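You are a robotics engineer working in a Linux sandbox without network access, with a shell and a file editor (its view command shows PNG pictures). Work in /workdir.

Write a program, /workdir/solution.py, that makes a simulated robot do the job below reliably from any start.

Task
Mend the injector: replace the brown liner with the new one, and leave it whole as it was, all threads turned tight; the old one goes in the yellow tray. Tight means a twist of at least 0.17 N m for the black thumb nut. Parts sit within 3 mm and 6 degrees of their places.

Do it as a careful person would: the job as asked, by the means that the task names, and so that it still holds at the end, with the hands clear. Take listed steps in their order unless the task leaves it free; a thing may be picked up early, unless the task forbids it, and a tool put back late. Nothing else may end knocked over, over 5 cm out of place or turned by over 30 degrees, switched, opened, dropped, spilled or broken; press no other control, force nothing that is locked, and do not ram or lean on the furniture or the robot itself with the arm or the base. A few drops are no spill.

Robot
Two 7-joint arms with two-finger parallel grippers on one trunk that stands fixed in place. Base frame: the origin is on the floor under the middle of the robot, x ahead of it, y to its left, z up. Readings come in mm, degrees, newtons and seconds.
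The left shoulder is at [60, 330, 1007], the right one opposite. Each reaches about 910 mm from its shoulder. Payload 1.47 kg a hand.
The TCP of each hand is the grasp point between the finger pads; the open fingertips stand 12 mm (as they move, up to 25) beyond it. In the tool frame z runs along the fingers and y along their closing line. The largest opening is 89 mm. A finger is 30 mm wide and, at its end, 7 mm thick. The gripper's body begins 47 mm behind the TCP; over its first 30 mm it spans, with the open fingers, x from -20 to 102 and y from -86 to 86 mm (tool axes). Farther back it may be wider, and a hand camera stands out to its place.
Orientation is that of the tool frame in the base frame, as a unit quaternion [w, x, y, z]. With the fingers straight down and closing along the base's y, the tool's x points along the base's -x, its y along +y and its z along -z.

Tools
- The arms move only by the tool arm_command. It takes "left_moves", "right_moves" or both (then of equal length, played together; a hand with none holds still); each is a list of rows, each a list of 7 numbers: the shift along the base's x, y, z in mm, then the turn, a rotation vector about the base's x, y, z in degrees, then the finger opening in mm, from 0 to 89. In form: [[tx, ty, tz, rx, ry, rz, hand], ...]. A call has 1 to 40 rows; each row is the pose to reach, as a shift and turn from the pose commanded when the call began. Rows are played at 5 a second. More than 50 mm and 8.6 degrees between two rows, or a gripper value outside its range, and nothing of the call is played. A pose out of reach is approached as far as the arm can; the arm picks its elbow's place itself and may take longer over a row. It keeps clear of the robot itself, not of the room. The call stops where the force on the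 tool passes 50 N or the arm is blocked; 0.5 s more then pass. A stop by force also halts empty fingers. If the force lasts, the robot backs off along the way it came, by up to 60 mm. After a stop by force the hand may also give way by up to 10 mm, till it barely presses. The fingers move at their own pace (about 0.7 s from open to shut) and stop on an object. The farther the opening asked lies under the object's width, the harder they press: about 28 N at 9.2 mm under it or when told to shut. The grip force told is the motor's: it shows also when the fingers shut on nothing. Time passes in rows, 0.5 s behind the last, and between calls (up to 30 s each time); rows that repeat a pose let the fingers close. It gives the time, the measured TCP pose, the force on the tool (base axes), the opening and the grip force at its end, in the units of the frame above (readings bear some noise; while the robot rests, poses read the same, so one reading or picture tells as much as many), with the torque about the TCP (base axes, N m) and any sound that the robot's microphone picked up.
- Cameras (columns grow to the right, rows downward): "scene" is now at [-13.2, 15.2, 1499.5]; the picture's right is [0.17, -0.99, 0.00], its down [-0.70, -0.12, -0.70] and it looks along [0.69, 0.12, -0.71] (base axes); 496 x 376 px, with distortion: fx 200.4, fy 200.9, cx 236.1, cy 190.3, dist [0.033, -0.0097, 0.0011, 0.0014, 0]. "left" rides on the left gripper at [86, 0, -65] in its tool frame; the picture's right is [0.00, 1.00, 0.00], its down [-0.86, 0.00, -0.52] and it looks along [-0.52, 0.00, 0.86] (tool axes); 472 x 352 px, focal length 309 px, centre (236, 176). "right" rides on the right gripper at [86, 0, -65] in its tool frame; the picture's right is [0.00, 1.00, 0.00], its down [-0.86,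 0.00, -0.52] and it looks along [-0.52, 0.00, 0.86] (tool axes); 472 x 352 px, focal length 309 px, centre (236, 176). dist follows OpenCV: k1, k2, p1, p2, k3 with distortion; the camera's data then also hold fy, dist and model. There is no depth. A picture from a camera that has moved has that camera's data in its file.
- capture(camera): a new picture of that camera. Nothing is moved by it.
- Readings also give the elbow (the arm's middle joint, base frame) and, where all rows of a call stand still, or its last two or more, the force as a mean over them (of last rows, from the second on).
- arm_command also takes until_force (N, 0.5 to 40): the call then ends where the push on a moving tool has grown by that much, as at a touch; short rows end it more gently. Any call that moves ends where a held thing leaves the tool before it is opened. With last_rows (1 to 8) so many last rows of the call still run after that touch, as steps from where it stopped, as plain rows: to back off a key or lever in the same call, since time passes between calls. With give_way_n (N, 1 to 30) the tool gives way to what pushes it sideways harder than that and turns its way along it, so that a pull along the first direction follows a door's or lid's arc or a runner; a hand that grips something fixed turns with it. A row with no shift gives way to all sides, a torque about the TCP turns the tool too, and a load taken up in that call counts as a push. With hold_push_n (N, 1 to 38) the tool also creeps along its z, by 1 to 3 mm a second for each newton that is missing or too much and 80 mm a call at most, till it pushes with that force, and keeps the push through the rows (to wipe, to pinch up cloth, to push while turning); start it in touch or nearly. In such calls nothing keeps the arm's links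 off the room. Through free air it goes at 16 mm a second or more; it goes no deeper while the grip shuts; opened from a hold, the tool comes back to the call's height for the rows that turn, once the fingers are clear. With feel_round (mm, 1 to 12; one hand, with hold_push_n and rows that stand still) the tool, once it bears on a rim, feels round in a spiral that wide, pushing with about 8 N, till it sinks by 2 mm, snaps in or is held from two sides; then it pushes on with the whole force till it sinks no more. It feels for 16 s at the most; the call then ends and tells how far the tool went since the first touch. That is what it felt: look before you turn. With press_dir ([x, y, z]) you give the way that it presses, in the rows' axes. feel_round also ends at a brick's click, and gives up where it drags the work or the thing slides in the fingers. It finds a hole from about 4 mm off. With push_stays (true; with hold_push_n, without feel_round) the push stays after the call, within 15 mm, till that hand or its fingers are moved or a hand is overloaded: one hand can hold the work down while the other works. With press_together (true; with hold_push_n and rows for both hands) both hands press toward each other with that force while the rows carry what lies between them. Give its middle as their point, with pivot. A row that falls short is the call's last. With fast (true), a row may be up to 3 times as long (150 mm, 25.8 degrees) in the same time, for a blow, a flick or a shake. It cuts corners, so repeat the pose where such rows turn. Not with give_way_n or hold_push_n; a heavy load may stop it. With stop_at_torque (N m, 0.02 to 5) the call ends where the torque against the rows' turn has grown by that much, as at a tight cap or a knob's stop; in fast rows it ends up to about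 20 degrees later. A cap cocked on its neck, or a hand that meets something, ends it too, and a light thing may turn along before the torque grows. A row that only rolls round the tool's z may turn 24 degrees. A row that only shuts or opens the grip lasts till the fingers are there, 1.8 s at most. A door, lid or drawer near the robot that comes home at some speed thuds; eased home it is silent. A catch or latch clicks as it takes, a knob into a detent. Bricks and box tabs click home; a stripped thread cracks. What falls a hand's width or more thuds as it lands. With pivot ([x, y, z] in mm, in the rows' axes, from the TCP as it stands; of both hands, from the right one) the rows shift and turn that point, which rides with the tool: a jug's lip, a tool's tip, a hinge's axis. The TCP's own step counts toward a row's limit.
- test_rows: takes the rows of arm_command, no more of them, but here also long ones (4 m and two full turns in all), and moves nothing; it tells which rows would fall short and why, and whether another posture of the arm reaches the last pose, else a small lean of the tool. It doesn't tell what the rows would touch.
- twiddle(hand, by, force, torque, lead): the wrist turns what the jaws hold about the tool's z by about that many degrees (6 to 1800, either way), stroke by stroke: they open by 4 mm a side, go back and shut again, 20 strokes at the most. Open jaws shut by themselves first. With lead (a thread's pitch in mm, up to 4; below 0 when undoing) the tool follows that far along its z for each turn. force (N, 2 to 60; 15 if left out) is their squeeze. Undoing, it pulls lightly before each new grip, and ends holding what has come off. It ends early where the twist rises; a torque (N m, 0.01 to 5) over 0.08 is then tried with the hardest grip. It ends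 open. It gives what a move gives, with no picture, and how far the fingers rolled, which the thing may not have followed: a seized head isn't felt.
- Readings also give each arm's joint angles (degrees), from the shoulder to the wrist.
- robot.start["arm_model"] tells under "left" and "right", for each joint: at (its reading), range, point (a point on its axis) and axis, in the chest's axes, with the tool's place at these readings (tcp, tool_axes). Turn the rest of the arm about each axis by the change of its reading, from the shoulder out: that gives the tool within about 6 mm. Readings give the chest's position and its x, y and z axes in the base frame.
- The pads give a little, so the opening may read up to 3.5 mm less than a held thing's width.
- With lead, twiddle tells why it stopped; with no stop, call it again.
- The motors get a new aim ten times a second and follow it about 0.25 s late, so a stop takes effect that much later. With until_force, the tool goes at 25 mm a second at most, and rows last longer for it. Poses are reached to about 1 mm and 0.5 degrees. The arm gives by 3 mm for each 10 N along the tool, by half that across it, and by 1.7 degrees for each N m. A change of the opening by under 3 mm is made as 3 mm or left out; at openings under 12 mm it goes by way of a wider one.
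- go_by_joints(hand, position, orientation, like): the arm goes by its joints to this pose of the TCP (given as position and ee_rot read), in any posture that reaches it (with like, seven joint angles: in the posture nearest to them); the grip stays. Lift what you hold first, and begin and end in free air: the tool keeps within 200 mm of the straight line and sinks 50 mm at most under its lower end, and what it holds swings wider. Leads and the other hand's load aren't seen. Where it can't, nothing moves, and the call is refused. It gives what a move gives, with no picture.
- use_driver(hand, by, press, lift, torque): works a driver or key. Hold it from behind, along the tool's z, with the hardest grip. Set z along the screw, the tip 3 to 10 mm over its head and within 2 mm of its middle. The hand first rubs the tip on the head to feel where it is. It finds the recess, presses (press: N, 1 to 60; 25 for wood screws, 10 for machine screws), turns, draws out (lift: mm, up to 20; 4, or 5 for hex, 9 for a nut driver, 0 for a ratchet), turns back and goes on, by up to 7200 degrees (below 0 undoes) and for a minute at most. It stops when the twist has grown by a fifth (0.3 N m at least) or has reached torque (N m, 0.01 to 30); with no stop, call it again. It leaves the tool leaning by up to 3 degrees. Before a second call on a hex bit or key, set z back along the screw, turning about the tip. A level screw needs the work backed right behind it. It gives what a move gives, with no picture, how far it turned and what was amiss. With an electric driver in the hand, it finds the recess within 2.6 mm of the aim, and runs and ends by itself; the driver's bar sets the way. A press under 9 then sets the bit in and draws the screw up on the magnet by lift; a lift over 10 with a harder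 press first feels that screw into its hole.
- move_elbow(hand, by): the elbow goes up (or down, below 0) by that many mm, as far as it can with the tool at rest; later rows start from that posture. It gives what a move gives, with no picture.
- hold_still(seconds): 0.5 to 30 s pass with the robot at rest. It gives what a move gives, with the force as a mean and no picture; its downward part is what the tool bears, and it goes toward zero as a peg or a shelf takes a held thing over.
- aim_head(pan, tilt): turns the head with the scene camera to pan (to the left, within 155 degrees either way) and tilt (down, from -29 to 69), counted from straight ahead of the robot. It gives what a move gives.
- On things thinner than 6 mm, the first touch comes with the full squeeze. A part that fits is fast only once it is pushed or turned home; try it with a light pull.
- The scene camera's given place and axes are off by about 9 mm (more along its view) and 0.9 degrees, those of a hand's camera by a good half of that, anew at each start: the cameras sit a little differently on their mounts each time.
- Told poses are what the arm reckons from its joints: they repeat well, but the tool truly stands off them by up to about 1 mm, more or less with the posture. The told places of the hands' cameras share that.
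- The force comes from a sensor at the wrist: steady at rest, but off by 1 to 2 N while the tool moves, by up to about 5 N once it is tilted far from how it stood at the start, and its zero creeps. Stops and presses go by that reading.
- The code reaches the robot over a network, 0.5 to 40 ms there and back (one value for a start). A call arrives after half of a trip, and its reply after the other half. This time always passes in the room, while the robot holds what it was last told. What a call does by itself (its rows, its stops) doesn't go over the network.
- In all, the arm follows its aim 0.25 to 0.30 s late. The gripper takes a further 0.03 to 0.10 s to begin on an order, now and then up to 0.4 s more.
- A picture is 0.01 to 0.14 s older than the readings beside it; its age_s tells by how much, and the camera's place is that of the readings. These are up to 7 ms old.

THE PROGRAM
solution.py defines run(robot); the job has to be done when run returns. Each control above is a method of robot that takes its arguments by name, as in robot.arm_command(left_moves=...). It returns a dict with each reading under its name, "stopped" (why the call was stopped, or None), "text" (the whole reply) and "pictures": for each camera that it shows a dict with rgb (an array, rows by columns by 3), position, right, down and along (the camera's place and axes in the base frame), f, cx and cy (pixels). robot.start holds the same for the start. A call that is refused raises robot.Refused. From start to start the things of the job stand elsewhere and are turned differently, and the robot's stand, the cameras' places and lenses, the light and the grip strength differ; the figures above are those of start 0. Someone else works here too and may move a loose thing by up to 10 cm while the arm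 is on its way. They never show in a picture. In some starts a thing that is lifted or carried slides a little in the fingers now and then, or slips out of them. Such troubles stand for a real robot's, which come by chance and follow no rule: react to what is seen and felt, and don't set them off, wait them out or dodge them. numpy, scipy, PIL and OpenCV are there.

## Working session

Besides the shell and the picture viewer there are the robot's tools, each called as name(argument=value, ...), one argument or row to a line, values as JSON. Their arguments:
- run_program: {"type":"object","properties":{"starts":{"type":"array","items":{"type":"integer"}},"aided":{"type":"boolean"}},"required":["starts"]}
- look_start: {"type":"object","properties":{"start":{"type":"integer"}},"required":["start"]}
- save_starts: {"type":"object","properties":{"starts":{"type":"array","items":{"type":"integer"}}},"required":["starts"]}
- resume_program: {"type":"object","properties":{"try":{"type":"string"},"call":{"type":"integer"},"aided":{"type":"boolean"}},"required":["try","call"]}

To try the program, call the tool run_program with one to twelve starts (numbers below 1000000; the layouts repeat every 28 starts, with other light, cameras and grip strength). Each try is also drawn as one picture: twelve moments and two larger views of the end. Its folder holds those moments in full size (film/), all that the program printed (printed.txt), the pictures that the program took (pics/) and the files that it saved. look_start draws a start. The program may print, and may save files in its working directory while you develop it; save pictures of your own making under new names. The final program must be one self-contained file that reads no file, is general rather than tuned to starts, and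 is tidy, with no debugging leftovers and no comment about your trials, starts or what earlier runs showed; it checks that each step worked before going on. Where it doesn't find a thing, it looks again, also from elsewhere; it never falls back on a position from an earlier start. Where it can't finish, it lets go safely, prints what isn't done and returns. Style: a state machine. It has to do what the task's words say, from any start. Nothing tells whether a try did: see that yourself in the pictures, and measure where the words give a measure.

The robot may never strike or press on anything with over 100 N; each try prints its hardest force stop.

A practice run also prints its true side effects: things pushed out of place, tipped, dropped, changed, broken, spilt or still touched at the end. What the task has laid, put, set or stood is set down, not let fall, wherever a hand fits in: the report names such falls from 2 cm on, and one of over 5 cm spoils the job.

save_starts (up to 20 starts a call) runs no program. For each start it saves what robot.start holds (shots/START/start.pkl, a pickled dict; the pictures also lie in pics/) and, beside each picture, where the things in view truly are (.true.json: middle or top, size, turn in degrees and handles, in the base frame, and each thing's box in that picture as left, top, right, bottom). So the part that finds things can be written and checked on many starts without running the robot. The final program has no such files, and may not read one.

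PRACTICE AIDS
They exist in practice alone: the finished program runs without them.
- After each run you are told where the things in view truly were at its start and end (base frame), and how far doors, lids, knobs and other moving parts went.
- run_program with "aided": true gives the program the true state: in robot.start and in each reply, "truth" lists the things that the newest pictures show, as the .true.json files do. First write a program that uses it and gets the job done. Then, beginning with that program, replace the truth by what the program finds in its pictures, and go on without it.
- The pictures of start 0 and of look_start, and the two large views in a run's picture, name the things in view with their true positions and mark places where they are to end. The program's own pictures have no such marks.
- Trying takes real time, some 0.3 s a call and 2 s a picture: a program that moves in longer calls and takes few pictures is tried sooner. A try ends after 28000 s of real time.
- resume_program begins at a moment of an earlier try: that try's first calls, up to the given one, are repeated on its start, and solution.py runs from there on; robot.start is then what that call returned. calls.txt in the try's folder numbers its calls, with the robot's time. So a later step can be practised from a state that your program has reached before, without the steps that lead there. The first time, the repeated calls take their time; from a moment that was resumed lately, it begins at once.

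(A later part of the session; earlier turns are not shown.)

```bash
cd /workdir; cp final_v3.py solution.py; wc -l solution.py dev/p*
```

```text
  1762 solution.py
   159 dev/p1_geom.py
    90 dev/p2_model.py
   154 dev/p3_fit.py
   187 dev/p4_find.py
   203 dev/p5_hand.py
   216 dev/p6_world.py
   216 dev/p7_plan.py
   559 dev/p8_job.py
  3546 total
```

```bash
cd /workdir/dev; cat p1_geom.py p2_model.py p3_fit.py
```

```text
"""Replaces the liner of an injector.

The left hand undoes both thumb nuts, sets them, the head and the seal ring down on the bench, lays the brown liner in
the yellow tray, puts the new liner in, fits the ring, the head and the nuts again and tightens the nuts against the
twist at the wrist. Things are found by their colours and placed by laying their outlines on the hand camera's
pictures. Job is the state machine: `decide` picks each next state from where the parts are, and a step that fails
its check leads by way of `recover` and `search` back to it.
"""

from contextlib import suppress
from itertools import product

import cv2
import numpy as np
from scipy.spatial.transform import Rotation

BENCH = 750.0
UP = np.array([0.0, 0.0, 1.0])


# ---------------------------------------------------------------- poses (4 x 4 matrices, mm and degrees)

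def shift(x=0.0, y=0.0, z=0.0):
    pose = np.eye(4)
    pose[:3, 3] = x, y, z
    return pose


def turn(x=0.0, y=0.0, z=0.0):
    pose = np.eye(4)
    pose[:3, :3] = Rotation.from_rotvec([x, y, z], degrees=True).as_matrix()
    return pose


def inverse(pose):
    back = np.eye(4)
    back[:3, :3] = pose[:3, :3].T
    back[:3, 3] = -pose[:3, :3].T @ pose[:3, 3]
    return back


def apply(pose, points):
    return np.asarray(points, float) @ pose[:3, :3].T + pose[:3, 3]


def nudge(six):
    return shift(*six[:3]) @ turn(*six[3:])


def rotvec(pose):
    return Rotation.from_matrix(pose[:3, :3]).as_rotvec(degrees=True)


def bearing(vector):
    return float(np.degrees(np.arctan2(vector[1], vector[0])))


def heading(degrees):
    return np.array([np.cos(np.radians(degrees)), np.sin(np.radians(degrees)), 0.0])


def wrap(degrees, period=360.0):
    return (degrees + period / 2) % period - period / 2


def length(vector):
    return float(np.linalg.norm(vector))


def at(position, height):
    return np.array([position[0], position[1], height], float)


def yaw_of(pose):
    return bearing(pose[:3, 0])


def tilt_of(pose):
    return float(np.degrees(np.arccos(np.clip(pose[2, 2], -1, 1))))


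def upright(pose):
    """The pose of standing on the bench at that place."""
    return shift(*at(pose[:3, 3], BENCH)) @ turn(z=yaw_of(pose))


def aligned(pose, other):
    """Of a pose and its half turn, the one whose x is nearer to the other's."""
    return pose @ turn(z=180) if pose[:3, 0] @ other[:3, 0] < 0 else pose


def apart(one, other):
    """The distance between two places as seen from above."""
    return length(np.subtract(one[:2], other[:2]))


# ---------------------------------------------------------------- shapes

def disc(diameter, x=0.0, corners=24):
    angles = np.arange(corners) * 2 * np.pi / corners
    return np.stack([x + diameter / 2 * np.cos(angles), diameter / 2 * np.sin(angles)], 1)


def slab(long, wide, radius=0.0):
    points = []
    for quarter, (sx, sy) in enumerate([(1, 1), (-1, 1), (-1, -1), (1, -1)]):
        middle = np.array([sx * (long / 2 - radius), sy * (wide / 2 - radius)])
        for angle in np.linspace(0, 90, 5) if radius else [0]:
            points.append(middle + radius * heading(90 * quarter + angle)[:2])
    return np.array(points)


class Prism:
    """A convex outline drawn out from z = low to z = high. A flat one is a mark on a face."""

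    def __init__(self, colour, outline, low, high):
        self.colour, self.outline, self.low, self.high = colour, outline, low, high
        sides = np.roll(outline, -1, 0) - outline
        normals = np.stack([sides[:, 1], -sides[:, 0], 0 * sides[:, 0]], 1)
        normals /= np.linalg.norm(normals, axis=1)[:, None]
        self.normals = np.vstack([normals, UP, -UP])
        self.offsets = np.r_[(normals[:, :2] * outline).sum(1), high, -low]
        self.middle = np.r_[outline.mean(0), (low + high) / 2]

    def entry(self, eye, rays, grow=0.0):
        """For each ray, the multiple of it at which it enters the prism (inf for a miss)."""
        room = self.offsets + grow - self.normals @ eye
        rate = rays @ self.normals.T
        rate[np.abs(rate) < 1e-9] = 1e-9
        reach = room / rate
        enter = np.where(rate < 0, reach, -np.inf).max(1)
        leave = np.where(rate > 0, reach, np.inf).min(1)
        return np.where((enter <= leave + 1e-9) & (leave > 0), enter, np.inf)

    def distance(self, points):
        return (points @ self.normals.T - self.offsets).max(-1)

    def corners(self):
        return np.vstack([np.c_[self.outline, np.full(len(self.outline), z)] for z in (self.low, self.high)])

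    def silhouette(self, eye, spacing):
        """Points on the outline seen from the eye, and the outline's direction at each."""
        count = len(self.outline)
        facing = self.normals @ eye > self.offsets
        side, lower, upper = facing[:count], *np.split(self.corners(), 2)
        if self.low == self.high:
            edges = [(upper, np.roll(upper, -1, 0), np.full(count, facing[-2]))]
        else:
            edges = [(upper, np.roll(upper, -1, 0), side != facing[-2]),
                     (lower, np.roll(lower, -1, 0), side != facing[-1]),
                     (lower, upper, side != np.roll(side, 1))]
        points, tangents = [np.zeros((0, 3))], [np.zeros((0, 3))]
        for starts, ends, used in edges:
            for start, end in zip(starts[used], ends[used]):
                span = length(end - start)
                steps = max(1, int(span / spacing))
                points.append(start + np.outer((np.arange(steps) + 0.5) / steps, end - start))
                tangents.append(np.tile((end - start) / span, (steps, 1)))
        return np.vstack(points), np.vstack(tangents)


def corners_of(shape):
    return np.vstack([prism.corners() for prism in shape])


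def edges_of(shape, spacing=4.0):
    """Points along all edges of a shape."""
    points = []
    for prism in shape:
        lower, upper = np.split(prism.corners(), 2)
        for starts, ends in ((lower, upper), (lower, np.roll(lower, 1, 0)), (upper, np.roll(upper, 1, 0))):
            count = int(np.linalg.norm(ends - starts, axis=1).max() / spacing) + 1
            points.append(np.linspace(starts, ends, count, endpoint=False).reshape(-1, 3))
    return np.vstack(points)


def moved(shape, x=0.0, z=0.0):
    return [Prism(prism.colour, prism.outline + [x, 0], prism.low + z, prism.high + z) for prism in shape]


# Each shape stands on z = 0 of its own frame. The injector's bar runs along its x.
PLATE_TOP, FLANGE_TOP, STUD_TOP, STUD_X, BAR_THICK = 10.5, 76.0, 99.0, 45.0, 10.0
LINER_LENGTH, HOLDER_TOP, HOLDER_FLOOR, TRAY_FLOOR, TRAY_RIM = 78.0, 35.0, 4.0, 4.0, 24.0
BODY = [Prism('teal', slab(150, 120), 0, PLATE_TOP),
        Prism('column', slab(48, 44.5, 3), PLATE_TOP, 68.5),
        Prism('grey', slab(115, 36.5, 9), 68.5, FLANGE_TOP),
        *(Prism('steel', disc(5, x, 8), FLANGE_TOP, STUD_TOP) for x in (STUD_X, -STUD_X))]
HEAD = [Prism('grey', slab(112, 30.2, 8), 0, BAR_THICK), Prism('grey', disc(23), BAR_THICK, 23),
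        Prism('green', disc(20.3), 23, 35.5), Prism('red', disc(5.2, 0, 12), 36, 36),
        *(Prism('hole', disc(5.5, x, 12), BAR_THICK, BAR_THICK) for x in (STUD_X, -STUD_X))]
NUT = [Prism('black', disc(13), 0, 6.5), Prism('black', disc(24.4), 6.5, 20)]
RING = [Prism('black', disc(15.7), 0, 8.6)]
OLD_LINER = [Prism('brown', disc(6.35, 0, 12), 0, LINER_LENGTH)]
NEW_LINER = [Prism('blue', disc(6.35, 0, 12), 0, LINER_LENGTH)]
WORKTOP = [Prism('bench', slab(4000, 4000), -100, 0)]
HOLDER = [Prism('white', disc(92), 0, HOLDER_TOP)]
TRAY = [Prism('yellow', slab(130, 110), 0, TRAY_FLOOR),
        *(Prism('yellow', slab(4, 110) + [x, 0], 0, TRAY_RIM) for x in (63, -63)),
        *(Prism('yellow', slab(130, 4) + [0, y], 0, TRAY_RIM) for y in (53, -53))]
TRAY_OUTSIDE = [Prism('yellow', slab(121, 101, 8), 0, 20.5), Prism('yellow', slab(130, 110, 9), 20.5, 23)]


def fingertip(opening):
    """How far the fingertips stand beyond the TCP."""
    return float(np.interp(opening, [25, 33, 40, 60, 89], [24.7, 24.2, 23.7, 20.6, 11.6]))


def finger_shape(opening, grow=0.0):
    """Pads, ribs and links of both fingers in the tool's frame."""
    tip, shape = fingertip(opening), []
    for side in (1, -1):
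        for wide, thick, low, high in ((30, 7, tip - 40, tip), (22, 12.5, tip - 40, tip - 9), (30, 38, -60, tip - 32)):
            outline = slab(wide + 2 * grow, thick + grow) + [0, side * (opening + thick + grow) / 2]
            shape.append(Prism('finger', outline, low, high + grow))
    return shape


def gripper_shape(opening):
    """The fingers and, with some room to spare, the gripper's body and the wrist, in the tool's frame."""
    return finger_shape(opening) + [Prism('body', slab(136, 184) + [41, 0], -77, -43),
                                    Prism('body', slab(160, 184) + [29, 0], -160, -72),
                                    Prism('body', slab(120, 120), -320, -160)]


def contrast_table():
    """The step of colour, as weights of red, green and blue, from a face to what lies beside it."""
    brightness = np.ones(3) / 3
    table = {('red', 'green'): np.array([-0.5, 0.5, 0.0]), ('hole', 'grey'): brightness}
    for dark in ('black', 'teal', 'brown'):
        for light in ('grey', 'bench', 'white', 'yellow'):
            table[dark, light], table[light, dark] = brightness, -brightness
    for light in ('grey', 'bench', 'white'):
        table['green', light] = np.array([0.7, -0.3, 0.0])
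        table['blue', light] = np.array([0.7, 0.0, -0.3])
    table['green', 'yellow'] = table['blue', 'yellow'] = np.array([1.0, 0.0, 0.0])
    table['yellow', 'bench'] = np.array([-0.3, 0.0, 1.0])
    table['grey', 'bench'] = np.array([0.6, 0.4, -0.6])
    table['green', 'teal'] = np.array([0.0, -1.0, 0.5])
    table['black', 'teal'] = np.array([0.0, 0.5, 0.5])
    table['blue', 'teal'] = np.array([0.0, 0.0, -1.0])
    table['brown', 'teal'] = np.array([-0.5, 0.25, 0.25])
    return table


CONTRAST = contrast_table()
WEAK_EDGE = 3.0
PIXEL_ORIGIN = -0.5


# ---------------------------------------------------------------- pictures and fitting shapes to them

class Picture:
    """A picture with its camera's pose (x right, y down, z along the view)."""

    def __init__(self, data):
        self.rgb = np.asarray(data['rgb'], np.float32)
        self.focal = np.array([data['f'], data.get('fy', data['f'])], float)
        self.centre = np.array([data['cx'], data['cy']], float)
        self.dist = np.array(data.get('dist', np.zeros(5)), float)
        self.told = shift(*data['position'])
        axes = np.stack([data['right'], data['down'], data['along']], 1)
        self.told[:3, :3] = Rotation.from_matrix(axes).as_matrix()
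        self.pose = self.told
        self.tool = None
        self.fingers = []

    def pixels(self, local):
        """Pixel places of points given in the camera's own frame."""
        x, y = (local[..., axis] / np.maximum(local[..., 2], 1.0) for axis in (0, 1))
        k1, k2, p1, p2, _ = self.dist
        r2 = np.minimum(x * x + y * y, 4.0)
        gain = 1 + k1 * r2 + k2 * r2 * r2
        bent = np.stack([x * gain + 2 * p1 * x * y + p2 * (r2 + 2 * x * x),
                         y * gain + p1 * (r2 + 2 * y * y) + 2 * p2 * x * y], -1)
        return bent * self.focal + self.centre + PIXEL_ORIGIN

    def project(self, points):
        return self.pixels(apply(inverse(self.pose), points))

    def rays(self, pixels):
        flat = (np.asarray(pixels, float) - self.centre - PIXEL_ORIGIN) / self.focal
        return np.c_[flat, np.ones(len(flat))] @ self.pose[:3, :3].T

    def inside(self, pixels, margin=0.0):
        size = np.array(self.rgb.shape[1::-1]) - 1
        return ((pixels >= margin) & (pixels <= size - margin)).all(-1)

    def sample(self, pixels):
        pixels = pixels.astype(np.float32)
        return cv2.remap(self.rgb, pixels[..., 0], pixels[..., 1], cv2.INTER_LINEAR, borderMode=cv2.BORDER_REPLICATE)


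def cast(picture, pixels, scene):
    """For each pixel, the index in the scene (a list of prisms with poses) of what it shows, or -1, and its depth."""
    rays, eye = picture.rays(pixels), picture.pose[:3, 3]
    depths = np.full((len(scene) + 1, len(rays)), 1e6)
    for index, (prism, pose) in enumerate(scene):
        grow = 0.05 if prism.low == prism.high else 0.0
        back = inverse(pose)
        depths[index + 1] = prism.entry(apply(back, eye), rays @ back[:3, :3].T, grow)
    return depths.argmin(0) - 1, depths.min(0)


def placed(shape, pose):
    return [(prism, pose) for prism in shape]


def distance_to(scene, points):
    """How far each point is from the nearest prism of the scene; below 0 inside it."""
    return np.min([prism.distance(apply(inverse(pose), points)) for prism, pose in scene], 0)


def edge_samples(picture, shape, pose, others, spacing):
    """Where the shape's outline should show with clear contrast: its points in the shape's frame, the
    outward direction in the picture and the expected step of colour."""
    scene = placed(shape, pose) + others + picture.fingers
    eye = apply(inverse(pose), picture.pose[:3, 3])
    found = [(index, *prism.silhouette(eye, spacing)) for index, prism in enumerate(shape)]
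    owner = np.concatenate([np.full(len(points), index) for index, points, _ in found])
    points, tangents = (np.vstack([item[k] for item in found]) for k in (1, 2))
    pixels = picture.project(apply(pose, points))
    along = picture.project(apply(pose, points + 0.1 * tangents)) - pixels
    along /= np.linalg.norm(along, axis=1)[:, None] + 1e-9
    outward = np.stack([along[:, 1], -along[:, 0]], 1)
    middles = picture.project(apply(pose, np.array([prism.middle for prism in shape])))[owner]
    outward *= np.sign(((pixels - middles) * outward).sum(1))[:, None]
    probes = [pixels + outward * offset for offset in (-0.3, -2.0, 0.3, 3.0)]
    shown = cast(picture, np.vstack(probes), scene)[0].reshape(4, -1)
    names = np.array([prism.colour for prism, _ in scene] + ['bench'])[shown]
    keep = picture.inside(pixels, 4) & (shown[0] == owner) & (names[1] == names[0]) & (names[2] == names[3])
    steps = np.array([CONTRAST.get(pair, np.zeros(3)) for pair in zip(names[0], names[3])]).reshape(-1, 3)
    keep &= steps.any(1)
    return points[keep], outward[keep], steps[keep]


def find_edges(picture, pixels, outward, steps, radius):
    """How far outward of each pixel the edge lies, and how strong it is."""
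    offsets = np.arange(-radius - 1, radius + 1.01, 0.5)
    along = np.stack([-outward[:, 1], outward[:, 0]], 1)
    line = pixels[:, None] + outward[:, None] * offsets[None, :, None]
    colours = sum(picture.sample(line + along[:, None] * side) for side in (-1, 0, 1)) / 3
    profile = (colours * steps[:, None]).sum(2)
    slope = profile[:, 2:] - profile[:, :-2]
    nearness = 1 - 0.3 * (offsets[2:-2] / radius) ** 2
    best = (slope[:, 1:-1] * nearness).argmax(1) + 1
    before, peak, after = (slope[np.arange(len(best)), best + k] for k in (-1, 0, 1))
    fine = np.clip(0.5 * (after - before) / np.maximum(2 * peak - before - after, 1e-6), -1, 1)
    return offsets[best + 1] + 0.5 * fine, peak


def fit_edges(items, sigmas, radii, spacing=2.5, leeway=1.0):
    """Finds the numbers that lay the shapes' outlines on the pictures' edges.

    Each item is (picture, shape, others, locate); locate(numbers) gives the camera's pose and the
    shape's. The numbers start at zero and are held there loosely by their sigmas. Returns them and, for
    each item, how many of its outline's points lie within the leeway (pixels) of an edge, and how many were tried."""
    sigmas = np.array(sigmas, float)
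    numbers = np.zeros(len(sigmas))

    def pixels_of(picture, locate, points, values):
        camera, pose = locate(values)
        return picture.pixels(apply(inverse(camera) @ pose, points))

    for radius in radii:
        rows, misses, weights, owners = [], [], [], []
        for index, (picture, shape, others, locate) in enumerate(items):
            picture.pose, pose = locate(numbers)
            points, outward, steps = edge_samples(picture, shape, pose, others, spacing)
            if len(points):
                pixels = pixels_of(picture, locate, points, numbers)
                miss, strength = find_edges(picture, pixels, outward, steps, radius)
                moved = [pixels_of(picture, locate, points, numbers + 0.01 * unit) for unit in np.eye(len(numbers))]
                rows.append(np.stack([((new - pixels) * outward).sum(1) / 0.01 for new in moved], 1))
                misses.append(miss)
                weights.append(np.clip((strength - WEAK_EDGE) / (2 * WEAK_EDGE), 0, 1))
                owners.append(np.full(len(points), index))
        if not rows:
            return numbers, [(0, 0)] * len(items)
        jacobian, miss, weight, owner = np.vstack(rows), *map(np.concatenate, (misses, weights, owners))
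        step = np.zeros(len(numbers))
        for scale in np.geomspace(radius, max(0.5, radius / 6), 6):
            trust = weight / (1 + ((miss - jacobian @ step) / scale) ** 2) ** 2
            step = np.linalg.solve(jacobian.T * trust @ jacobian + np.diag(sigmas ** -2),
                                   jacobian.T @ (trust * miss) - numbers / sigmas ** 2)
        numbers = numbers + step
    good = (np.abs(miss - jacobian @ step) < leeway) & (weight > 0)
    return numbers, [(good[owner == k].sum(), (owner == k).sum()) for k in range(len(items))]


def steady_views(pictures, shape, others, pose):
    """The items of a fit in which the cameras stay, and pose(numbers) places the shape."""
    return [(picture, shape, others, lambda n, camera=picture.pose: (camera, pose(n))) for picture in pictures]


def pooled(marks):
    """The share and the count of points on an edge, over all pictures of a fit."""
    count, total = np.sum(marks, 0)
    return count / max(total, 1), int(count)


def best_of(choices):
    """Of tuples that begin with their merit, the one with the most."""
    return max(choices, key=lambda choice: choice[0])
```

```bash
cd /workdir/dev; cat p4_find.py p5_hand.py
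```

```text
# ---------------------------------------------------------------- finding things by colour

def colour_maps(picture):
    """For each colour, how much each pixel looks like it (0 to 1), judged against the bench's white."""
    rgb = cv2.GaussianBlur(picture.rgb, (0, 0), 0.6)
    flat = rgb[::3, ::3].reshape(-1, 3)
    level = flat.mean(1)
    white = np.median(flat[(level >= np.percentile(level, 70)) & (level <= np.percentile(level, 92))], 0)
    red, green, blue = np.moveaxis(rgb / white, 2, 0)
    light = (red + green + blue) / 3
    spread = np.maximum(np.maximum(red, green), blue) - np.minimum(np.minimum(red, green), blue)

    def ramp(value, low, high):
        return np.clip((value - low) / (high - low), 0, 1).astype(np.float32)

    cool = (np.minimum(green, blue) - red) / (light + 0.1)
    warm, ruddy = ((red - other) / (light + 0.1) for other in (blue, green))
    pale = ramp(cv2.GaussianBlur((blue - green) / (light + 0.1), (0, 0), 0.8), 0.008, 0.022) * ramp(light, 1.0, 0.9)
    greenish = ramp((green - np.maximum(red, blue)) / (light + 0.1), 0.1, 0.22)
    smooth = cv2.medianBlur(light.astype(np.float32), 5)
    even = smooth / cv2.dilate(smooth, np.ones((15, 15), np.uint8)).clip(0.1)
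    return {'teal': ramp(cool, 0.04, 0.12) * ramp(light, 0.65, 0.5) * ramp(np.abs(green - blue), 0.14, 0.08),
            'yellow': ramp((np.minimum(red, green) - blue) / (light + 0.1), 0.3, 0.5),
            'green': cv2.morphologyEx(greenish, cv2.MORPH_CLOSE, np.ones((13, 13))),
            'blue': ramp((blue - red) / (light + 0.1), 0.08, 0.3) * ramp(blue - green, 0.0, 0.05),
            'brown': ramp(warm, 0.06, 0.13) * ramp(warm, 0.74, 0.62) * ramp(ruddy, 0.03, 0.08) * ramp(red, 0.72, 0.6),
            'black': ramp(light, 0.48, 0.36) * ramp(spread / (light + 0.1), 0.2, 0.12),
            'grey': np.maximum(pale, ramp(light, 0.52, 0.42)) * ramp(spread / (light + 0.1), 0.2, 0.14),
            'bench': ramp(light, 0.6, 0.72) * ramp(spread, 0.18, 0.12),
            'even': ramp(even, 0.82, 0.88)}


class View:
    """A picture's colours, and how much of it the fingers and the known things cover."""

    def __init__(self, picture, scene):
        self.picture, self.maps = picture, colour_maps(picture)
        rows, columns = picture.rgb.shape[:2]
        pixels = np.stack(np.meshgrid(np.arange(0.5, columns, 2), np.arange(0.5, rows, 2)), -1)
        scene = list(scene) + picture.fingers
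        shown, depth = (values.reshape(pixels.shape[:2]) for values in cast(picture, pixels.reshape(-1, 2), scene))
        self.names = np.array([prism.colour for prism, _ in scene] + ['unknown'])[shown]
        self.depth = depth.astype(np.float32)
        self.free = {}

    def read(self, colour, points):
        """How much each of rows by columns of points looks like a colour, and whether the picture tells."""
        local = apply(inverse(self.picture.pose), points)
        pixels = self.picture.pixels(local).astype(np.float32)
        if colour not in self.free:
            telling = ~np.isin(self.names, [colour, 'finger'])
            self.free[colour] = cv2.erode(self.depth * telling, np.ones((3, 3), np.uint8))
        free = cv2.remap(self.free[colour], pixels / 2 - 0.25, None, cv2.INTER_NEAREST)
        told = (local[..., 2] > 20) & (local[..., 2] < free + 3)
        return cv2.remap(self.maps[colour], pixels, None, cv2.INTER_LINEAR), told


class Plan:
    """The colours of several pictures, laid over the part of the bench that the hand can work on."""
    CELL = 2.0
    XS, YS = np.arange(330, 900, CELL), np.arange(-480, 680, CELL)
    GRID = np.stack([*np.meshgrid(XS, YS, indexing='ij'), np.zeros((len(XS), len(YS)))], -1)

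    def __init__(self, pictures, scene=()):
        self.scene = list(scene)
        self.views = [View(picture, scene) for picture in pictures]

    @classmethod
    def cells(cls, points):
        """The grid's indices of points."""
        return tuple(np.clip(np.round((points[..., axis] - values[0]) / cls.CELL).astype(int), 0, len(values) - 1)
                     for axis, values in enumerate((cls.XS, cls.YS)))

    def presence(self, colour, points, strict=0.0, untold=0.0):
        """How much points look like a colour: the pictures' mean or, the stricter, the least of them."""
        values, told = (np.array(stack) for stack in zip(*(view.read(colour, points) for view in self.views)))
        mean = (values * told).sum(0) / np.maximum(told.sum(0), 1)
        least = np.where(told, values, 1).min(0)
        return np.where(told.any(0), mean + strict * (least - mean), untold).astype(np.float32)

    def layer(self, colour, height):
        return self.presence(colour, self.GRID + height * UP)

    def find_slab(self, colour, long, wide, height):
        """The best match of a coloured rectangle with bench round it: its score and its pose on the bench."""
        inner = self.layer(colour, BENCH + height)
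        outer = self.layer('bench', BENCH + height) - inner
        span = np.arange(-60, 61) * self.CELL
        dx, dy = np.meshgrid(span, span, indexing='ij')
        best = (-1.0, None)
        for yaw in np.arange(0, 180, 4.0):
            c, s, _ = heading(yaw)
            gap = np.maximum(np.abs(dx * c + dy * s) - long / 2, np.abs(dy * c - dx * s) - wide / 2)
            bands = [((gap > low) & (gap < high)).astype(np.float32) for low, high in ((-24, -1), (1, 12))]
            score = sum(cv2.filter2D(image, -1, band / band.sum(), borderType=cv2.BORDER_CONSTANT)
                        for image, band in zip((1.4 * inner, 0.6 * outer), bands)) / 2
            cell = np.unravel_index(score.argmax(), score.shape)
            if score[cell] > best[0]:
                best = (float(score[cell]), shift(*at(self.GRID[cell], BENCH)) @ turn(z=yaw))
        return best

    def find_rod(self, colour, low, high):
        """The best match of a thin upright rod between two heights: its score and its pose on the bench."""
        stack = [self.layer(colour, BENCH + height) for height in np.linspace(low, high, 6)]
        thin = [image - cv2.morphologyEx(image, cv2.MORPH_OPEN, np.ones((11, 11), np.uint8)) for image in stack]
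        score = cv2.GaussianBlur(0.5 * (np.mean(thin, 0) + np.min(thin, 0)), (0, 0), 0.8)
        cell = np.unravel_index(score.argmax(), score.shape)
        return float(score[cell]), shift(*at(self.GRID[cell], BENCH))

    def room(self, place):
        """For each cell of the bench round a place: how far it is from anything, and from the bench's edge."""
        bare = (self.layer('bench', BENCH) > 0.5) & (self.layer('even', BENCH) > 0.62)
        bare = cv2.morphologyEx(cv2.medianBlur(bare.astype(np.uint8), 3), cv2.MORPH_OPEN, np.ones((9, 9), np.uint8))
        labels = cv2.connectedComponents(bare, connectivity=4)[1]
        near = np.linalg.norm(self.GRID - at(place, 0), axis=2) < 130
        bare = (labels == np.bincount(labels[near & (bare > 0)]).argmax()).astype(np.uint8)
        bench = cv2.fillConvexPoly(bare.copy(), cv2.convexHull(cv2.findNonZero(bare)), 1)
        return [cv2.distanceTransform(np.pad(mask, 1), cv2.DIST_L2, 5)[1:-1, 1:-1] * self.CELL
                for mask in (bare, bench)]

    def find_specks(self, colour, width, liking):
        """Places of small things of a colour that lie on the bench or on the known things, the likeliest first.
        The liking tells for each cell what is added to its score."""
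        ground = self.GRID + BENCH * UP
        for prism, pose in self.scene:
            if tilt_of(pose) < 5 and prism.colour != 'steel':
                local = apply(inverse(pose), ground)
                over = prism.distance(local * [1, 1, 0] + prism.high * UP) < 1e-6
                ground[over, 2] = np.maximum(ground[over, 2], pose[2, 3] + prism.high)
        heights = np.array([3.0, 9.0, 16.0, 24.0, 32.0, 42.0, 54.0, 68.0, 82.0, 96.0, 110.0])
        ceiling = cv2.dilate(ground[..., 2], np.ones((51, 51), np.uint8)) - ground[..., 2] + 55
        scores = []
        for height in heights:
            image = self.presence(colour, ground + height * UP, 0.5)
            image -= cv2.morphologyEx(image, cv2.MORPH_OPEN, np.ones((21, 21), np.uint8))
            scores.append(cv2.GaussianBlur(image, (0, 0), width / self.CELL / 4) * (height < ceiling) - 0.002 * height)
        levels, score = np.argmax(scores, 0), np.max(scores, 0)
        score = np.where(score > 0.25, score + liking, -np.inf)
        while np.isfinite(score.max()):
            cell = np.unravel_index(score.argmax(), score.shape)
            dbg('speck', ground[cell] + heights[levels[cell]] * UP, score[cell] - liking[cell], liking[cell])
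            yield ground[cell] + heights[levels[cell]] * UP
            score[np.linalg.norm(self.GRID - self.GRID[cell], axis=2) < 45] = -np.inf

    def find_poses(self, shape, colour, spot, tilt):
        """The two best poses in which a shape, resting on something, fills what the pictures show round a spot. The
        spot lies on the shape's part of the given colour. The shape has the given tilt or, with None, any."""
        random = np.random.default_rng(0)
        solids = [prism for prism in shape if prism.low < prism.high]
        marked, corners = [prism for prism in solids if prism.colour == colour][-1], corners_of(solids)
        cloud = random.uniform(corners.min(0) - 4, corners.max(0) + 4, (20000, 3))
        gaps = np.array([prism.distance(cloud) for prism in solids])
        gap, names = gaps.min(0), np.array([prism.colour for prism in solids])[gaps.argmin(0)]
        sideways = np.min([prism.distance(cloud * [1, 1, 0] + prism.middle * UP) for prism in solids], 0)
        beside = (sideways > 1.5) | (names == colour)
        probes = [(name, weight / len(set(names)), cloud[(names == name) & chosen][:70]) for name in sorted(set(names))
                  for weight, chosen in ((1.0, (gap > -2) & (gap < -0.5)), (-0.7, (gap > 1.5) & (gap < 4) & beside))]
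        probes.append((colour, 0.3, at(marked.middle, 0) + np.outer([marked.low + 2, marked.high - 2], UP)))
        near = [item for item in self.scene if distance_to([item], spot) < 90] + placed(WORKTOP, shift(z=BENCH))

        def score(turns, places):
            def lay(points):
                return np.einsum('nij,mj->nmi', turns.as_matrix(), points - marked.middle) + places[:, None]
            fill = sum(weight * self.presence(name, lay(points), 0.5, 0.4).mean(1) for name, weight, points in probes)
            return fill - 0.03 * np.abs(distance_to(near, lay(corners[::2])).min(1))

        count, freedom = (3000, np.ones(3)) if tilt is None else (300, UP)
        tilted, span = Rotation.from_euler('x', tilt or 0, degrees=True), marked.high - marked.low
        turns = Rotation.from_rotvec(random.normal(size=(count, 3)) * 3 * freedom) * tilted
        along = random.uniform(-0.4, 0.4, count) * span
        places = spot + random.normal(size=(count, 3)) * 3 + turns.apply(np.outer(along, UP))
        scores = score(turns, places)
        for scale, count in zip(np.geomspace(1.2, 0.08, 90), np.geomspace(min(count, 600), 40, 90).astype(int)):
            best = np.argsort(-scores)[:count]
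            turns, places, scores = turns[best], places[best], scores[best]
            steps = random.normal(size=(count, 7)) * scale * random.random((count, 3)).repeat([3, 3, 1], 1)
            new_turns = Rotation.from_rotvec(0.5 * steps[:, :3] * freedom) * turns
            new_places = places + 7 * steps[:, 3:6] + turns.apply(np.outer(steps[:, 6] * span / 2, UP))
            new_scores = score(new_turns, new_places)
            better = (new_scores > scores)[:, None]
            turns = Rotation.from_quat(np.where(better, new_turns.as_quat(), turns.as_quat()))
            places, scores = np.where(better, new_places, places), np.maximum(new_scores, scores)
        poses = [shift(*places[k]) @ turn(*turns[k].as_rotvec(degrees=True)) @ shift(*-marked.middle)
                 for k in np.argsort(-scores)]
        return poses[:1] + [pose for pose in poses if abs(pose[:3, 2] @ poses[0][:3, 2]) < 0.9][:1]


# ---------------------------------------------------------------- the hand

class Trouble(Exception):
    """A step didn't work."""


class Slipped(Trouble):
    """The held thing has left the fingers."""


class Hopeless(Trouble):
    """The job can't be finished."""


def stance(position, yaw, pitch=0.0):
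    """The tool's pose. At yaw 0 its camera looks along x; a pitch above 0 swings the fingers that way."""
    return shift(*position) @ turn(z=yaw) @ turn(y=180 - pitch)


class Hand:
    """One arm with its gripper and camera. Its yaw is counted on through the range of the last joint."""
    STRETCH, WRIST_BACK, WRIST_ASIDE = 641.0, 247.0, 76.0

    def __init__(self, robot, side):
        self.robot, self.side = robot, side
        self.sense = 1 if side == 'left' else -1
        self.shoulder = np.add(robot.start['chest position'], robot.start['arm_model'][side]['point'][0])
        self.reply = robot.start
        self.opening = 89.0
        self.holding = False
        self.mount = inverse(self.pose) @ Picture(robot.start['pictures'][side]).told

    def reading(self, name):
        return np.array(self.reply[f'{self.side}_{name}'], float)

    @property
    def position(self):
        return self.reading('position')

    @property
    def width(self):
        return float(self.reading('width'))

    @property
    def pose(self):
        pose = shift(*self.position)
        pose[:3, :3] = Rotation.from_quat(np.roll(self.reading('ee_rot'), -1)).as_matrix()
        return pose

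    @property
    def yaw(self):
        expected = self.mid_yaw(self.position) + self.sense * self.reading('joint angles')[6]
        return expected + wrap(bearing(self.pose[:3, 1]) - 90 - expected)

    @property
    def pitch(self):
        fingers = self.pose[:3, 2]
        return float(np.degrees(np.arctan2(fingers @ heading(self.yaw), -fingers[2])))

    @property
    def twist(self):
        return float(self.reading('ft_torque')[2])

    @property
    def contorted(self):
        joints = self.reading('joint angles')
        return abs(joints[2]) > 60 or abs(joints[4]) > 60 or joints[5] < 15

    def mid_yaw(self, position):
        """The yaw at which the last joint stands in the middle of its range."""
        return bearing(position - self.shoulder) + 180 * self.sense

    def easy_yaw(self, position, yaw):
        """Of a yaw and its opposite, the one that suits the last joint."""
        liked = self.mid_yaw(position) - 45 * self.sense
        return liked + wrap(yaw - liked, 180)

    def slack(self, pose):
        """By how much the arm could stretch beyond this pose."""
        fingers = pose[:3, 2]
        arm = pose[:3, 3] - self.WRIST_BACK * fingers - self.shoulder
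        aside = arm - (arm @ fingers) * fingers
        return self.STRETCH - length(arm - self.WRIST_ASIDE * aside / length(aside))

    def within_reach(self, position, spare=12.0, yaw=0.0, pitch=0.0):
        """The nearest place that the hand reaches."""
        position = np.array(position, float)
        while self.slack(stance(position, yaw, pitch)) < spare:
            position = position - heading(bearing(position - self.shoulder))
        return position

    def play(self, rows, **options):
        """Plays rows of shift and turn with the present opening. Tells whether they ran to their end."""
        rows = [[float(value) for value in (*row, self.opening)] for row in rows]
        self.reply = self.robot.arm_command(**{self.side + '_moves': rows}, **options)
        if self.holding and (self.width < self.opening + 2 or 'left the tool' in (self.reply['stopped'] or '')):
            self.holding = False
            raise Slipped('it slipped out of the fingers')
        return not self.reply['stopped']

    def path(self, start, goal, step):
        """Poses on the straight way between two stances, drawn in where the arm wouldn't reach."""
        spare = min(8.0, *(self.slack(stance(end[:3], *end[3:])) - 0.1 for end in (start, goal)))
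        spots = np.array([np.r_[self.within_reach(spot[:3], spare, *spot[3:]), spot[3:]]
                          for spot in np.linspace(start, goal, 100)])
        shifts, turns = (np.linalg.norm(gaps, axis=1) for gaps in np.hsplit(np.diff(spots, axis=0), [3]))
        effort = np.r_[0, np.cumsum(np.maximum(shifts / step, turns / 8))]
        marks = np.linspace(0, effort[-1], int(effort[-1]) + 2)[1:]
        return np.stack([np.interp(marks, effort, column) for column in spots.T], 1)

    def rows_to(self, spots):
        back = inverse(self.pose)
        return [[*(spot[:3] - self.position), *rotvec(stance(spot[:3], *spot[3:]) @ back)] for spot in spots]

    def can_reach(self, position, yaw, pitch, height):
        """Asks whether the arm can go over to a place at the given height, and down to it."""
        now, over = (np.r_[self.within_reach(at(spot, height), 3, *angles), angles]
                     for spot, angles in ((self.position, (self.yaw, self.pitch)), (position, (yaw, pitch))))
        spots = self.path(now, over, 35.0)
        rows = self.rows_to([*spots[::len(spots) // 30 + 1], over, np.r_[position, yaw, pitch]])
        reply = self.robot.test_rows(**{self.side + '_moves': [[*map(float, row), self.opening] for row in rows]})
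        dbg('test', position, yaw - self.mid_yaw(position), pitch, reply['text'][:300])
        return 'every row is in reach' in reply['text']

    def go(self, position=None, yaw=None, pitch=0.0, step=35.0, within=1.5):
        """Goes to a pose through free air and makes sure that it got there."""
        goal = np.r_[self.position if position is None else position, self.yaw if yaw is None else yaw, pitch]
        for attempt in range(8):
            now = np.r_[self.position, self.yaw, self.pitch]
            off, askew = length((goal - now)[:3]), length((goal - now)[3:])
            if off < (within if attempt < 3 else 1.5) and askew < (0.7 if attempt < 3 else 1.5):
                return
            spots = self.path(now, goal, step)
            rows = self.rows_to(spots[:21])
            if not self.play(rows + rows[-1:] * (len(spots) <= 21)):
                raise Trouble('the hand was stopped on its way')
            if 'out of reach' in self.reply['text'] and length(self.position - goal[:3]) > off - 2 > 0:
                break
        raise Trouble('a pose is out of reach')

    def slide(self, way, step=10.0, **options):
        """Shifts the hand without turning it. Tells whether it went all the way."""
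        way = np.asarray(way, float)
        count = int(np.clip(np.ceil(length(way) / step), 1, 39))
        rows = [[*(way * k / count), 0, 0, 0] for k in range(1, count + 1)]
        return self.play(rows + rows[-1:], **options)

    def touch(self, way, force=2.0, step=1.5):
        """Shifts the hand till it meets something. Tells whether it did."""
        return not self.slide(way, step, until_force=force)

    def roll(self, degrees, step=22.5, opening=None, rise=0.0, **options):
        """Turns the upright hand about its own axis, after setting its fingers and its height or else coming to
        rest. Tells whether it went all the way."""
        count = int(np.ceil(abs(degrees) / step)) or 1
        rows = [[0, 0, rise, 0, 0, degrees * k / count] for k in range(1, count + 1)]
        if opening is not None:
            self.opening, self.holding = opening, False
            return self.play([[0] * 6, [0] * 6, [0, 0, rise, 0, 0, 0]] + rows, **options)
        return self.play(rows + rows[-1:] * 2, **options)

    def move_to(self, position, force=3.0, step=1.2):
        """Goes toward a place through what may be in the way. Tells by how much it fell short."""
        for attempt in range(4):
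            before = self.position
            if not self.touch(position - before, force, step):
                return 0.0
            if attempt and length(self.position - before) < 1.0:
                break
        return length(position - self.position)

    def open_to(self, opening):
        if opening != self.opening:
            self.opening, self.holding = opening, False
            self.play([[0] * 6] * 2)

    def grip(self, width):
        """Shuts the fingers on a thing of this width."""
        self.opening = max(0.0, width - 10)
        self.play([[0] * 6] * 3)
        self.check_grip(width)

    def check_grip(self, width):
        if abs(self.width - width + 0.4) > 2.0:
            raise Trouble(f'the fingers shut to {self.width:.1f} mm instead of {width:.1f}')
        self.holding = True

    def unwind(self, position, yaw):
        """Goes by the joints to a pose with the fingers down, in the plain posture with the elbow up."""
        first, last = -bearing(position - self.shoulder), yaw - self.mid_yaw(position)
        like = [self.sense * first, 20, 0, 90, 0, 70, self.sense * last]
        orientation = np.roll(Rotation.from_matrix(stance(position, yaw)[:3, :3]).as_quat(), 1)
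        self.reply = self.robot.go_by_joints(hand=self.side, position=[float(value) for value in position],
                                             orientation=orientation.tolist(), like=[float(value) for value in like])

    def look(self):
        picture = Picture(self.robot.capture(camera=self.side)['pictures'][self.side])
        picture.tool = self.pose
        picture.pose = picture.tool @ self.mount
        picture.fingers = placed(finger_shape(self.width, 1.5), picture.tool)
        return picture
```

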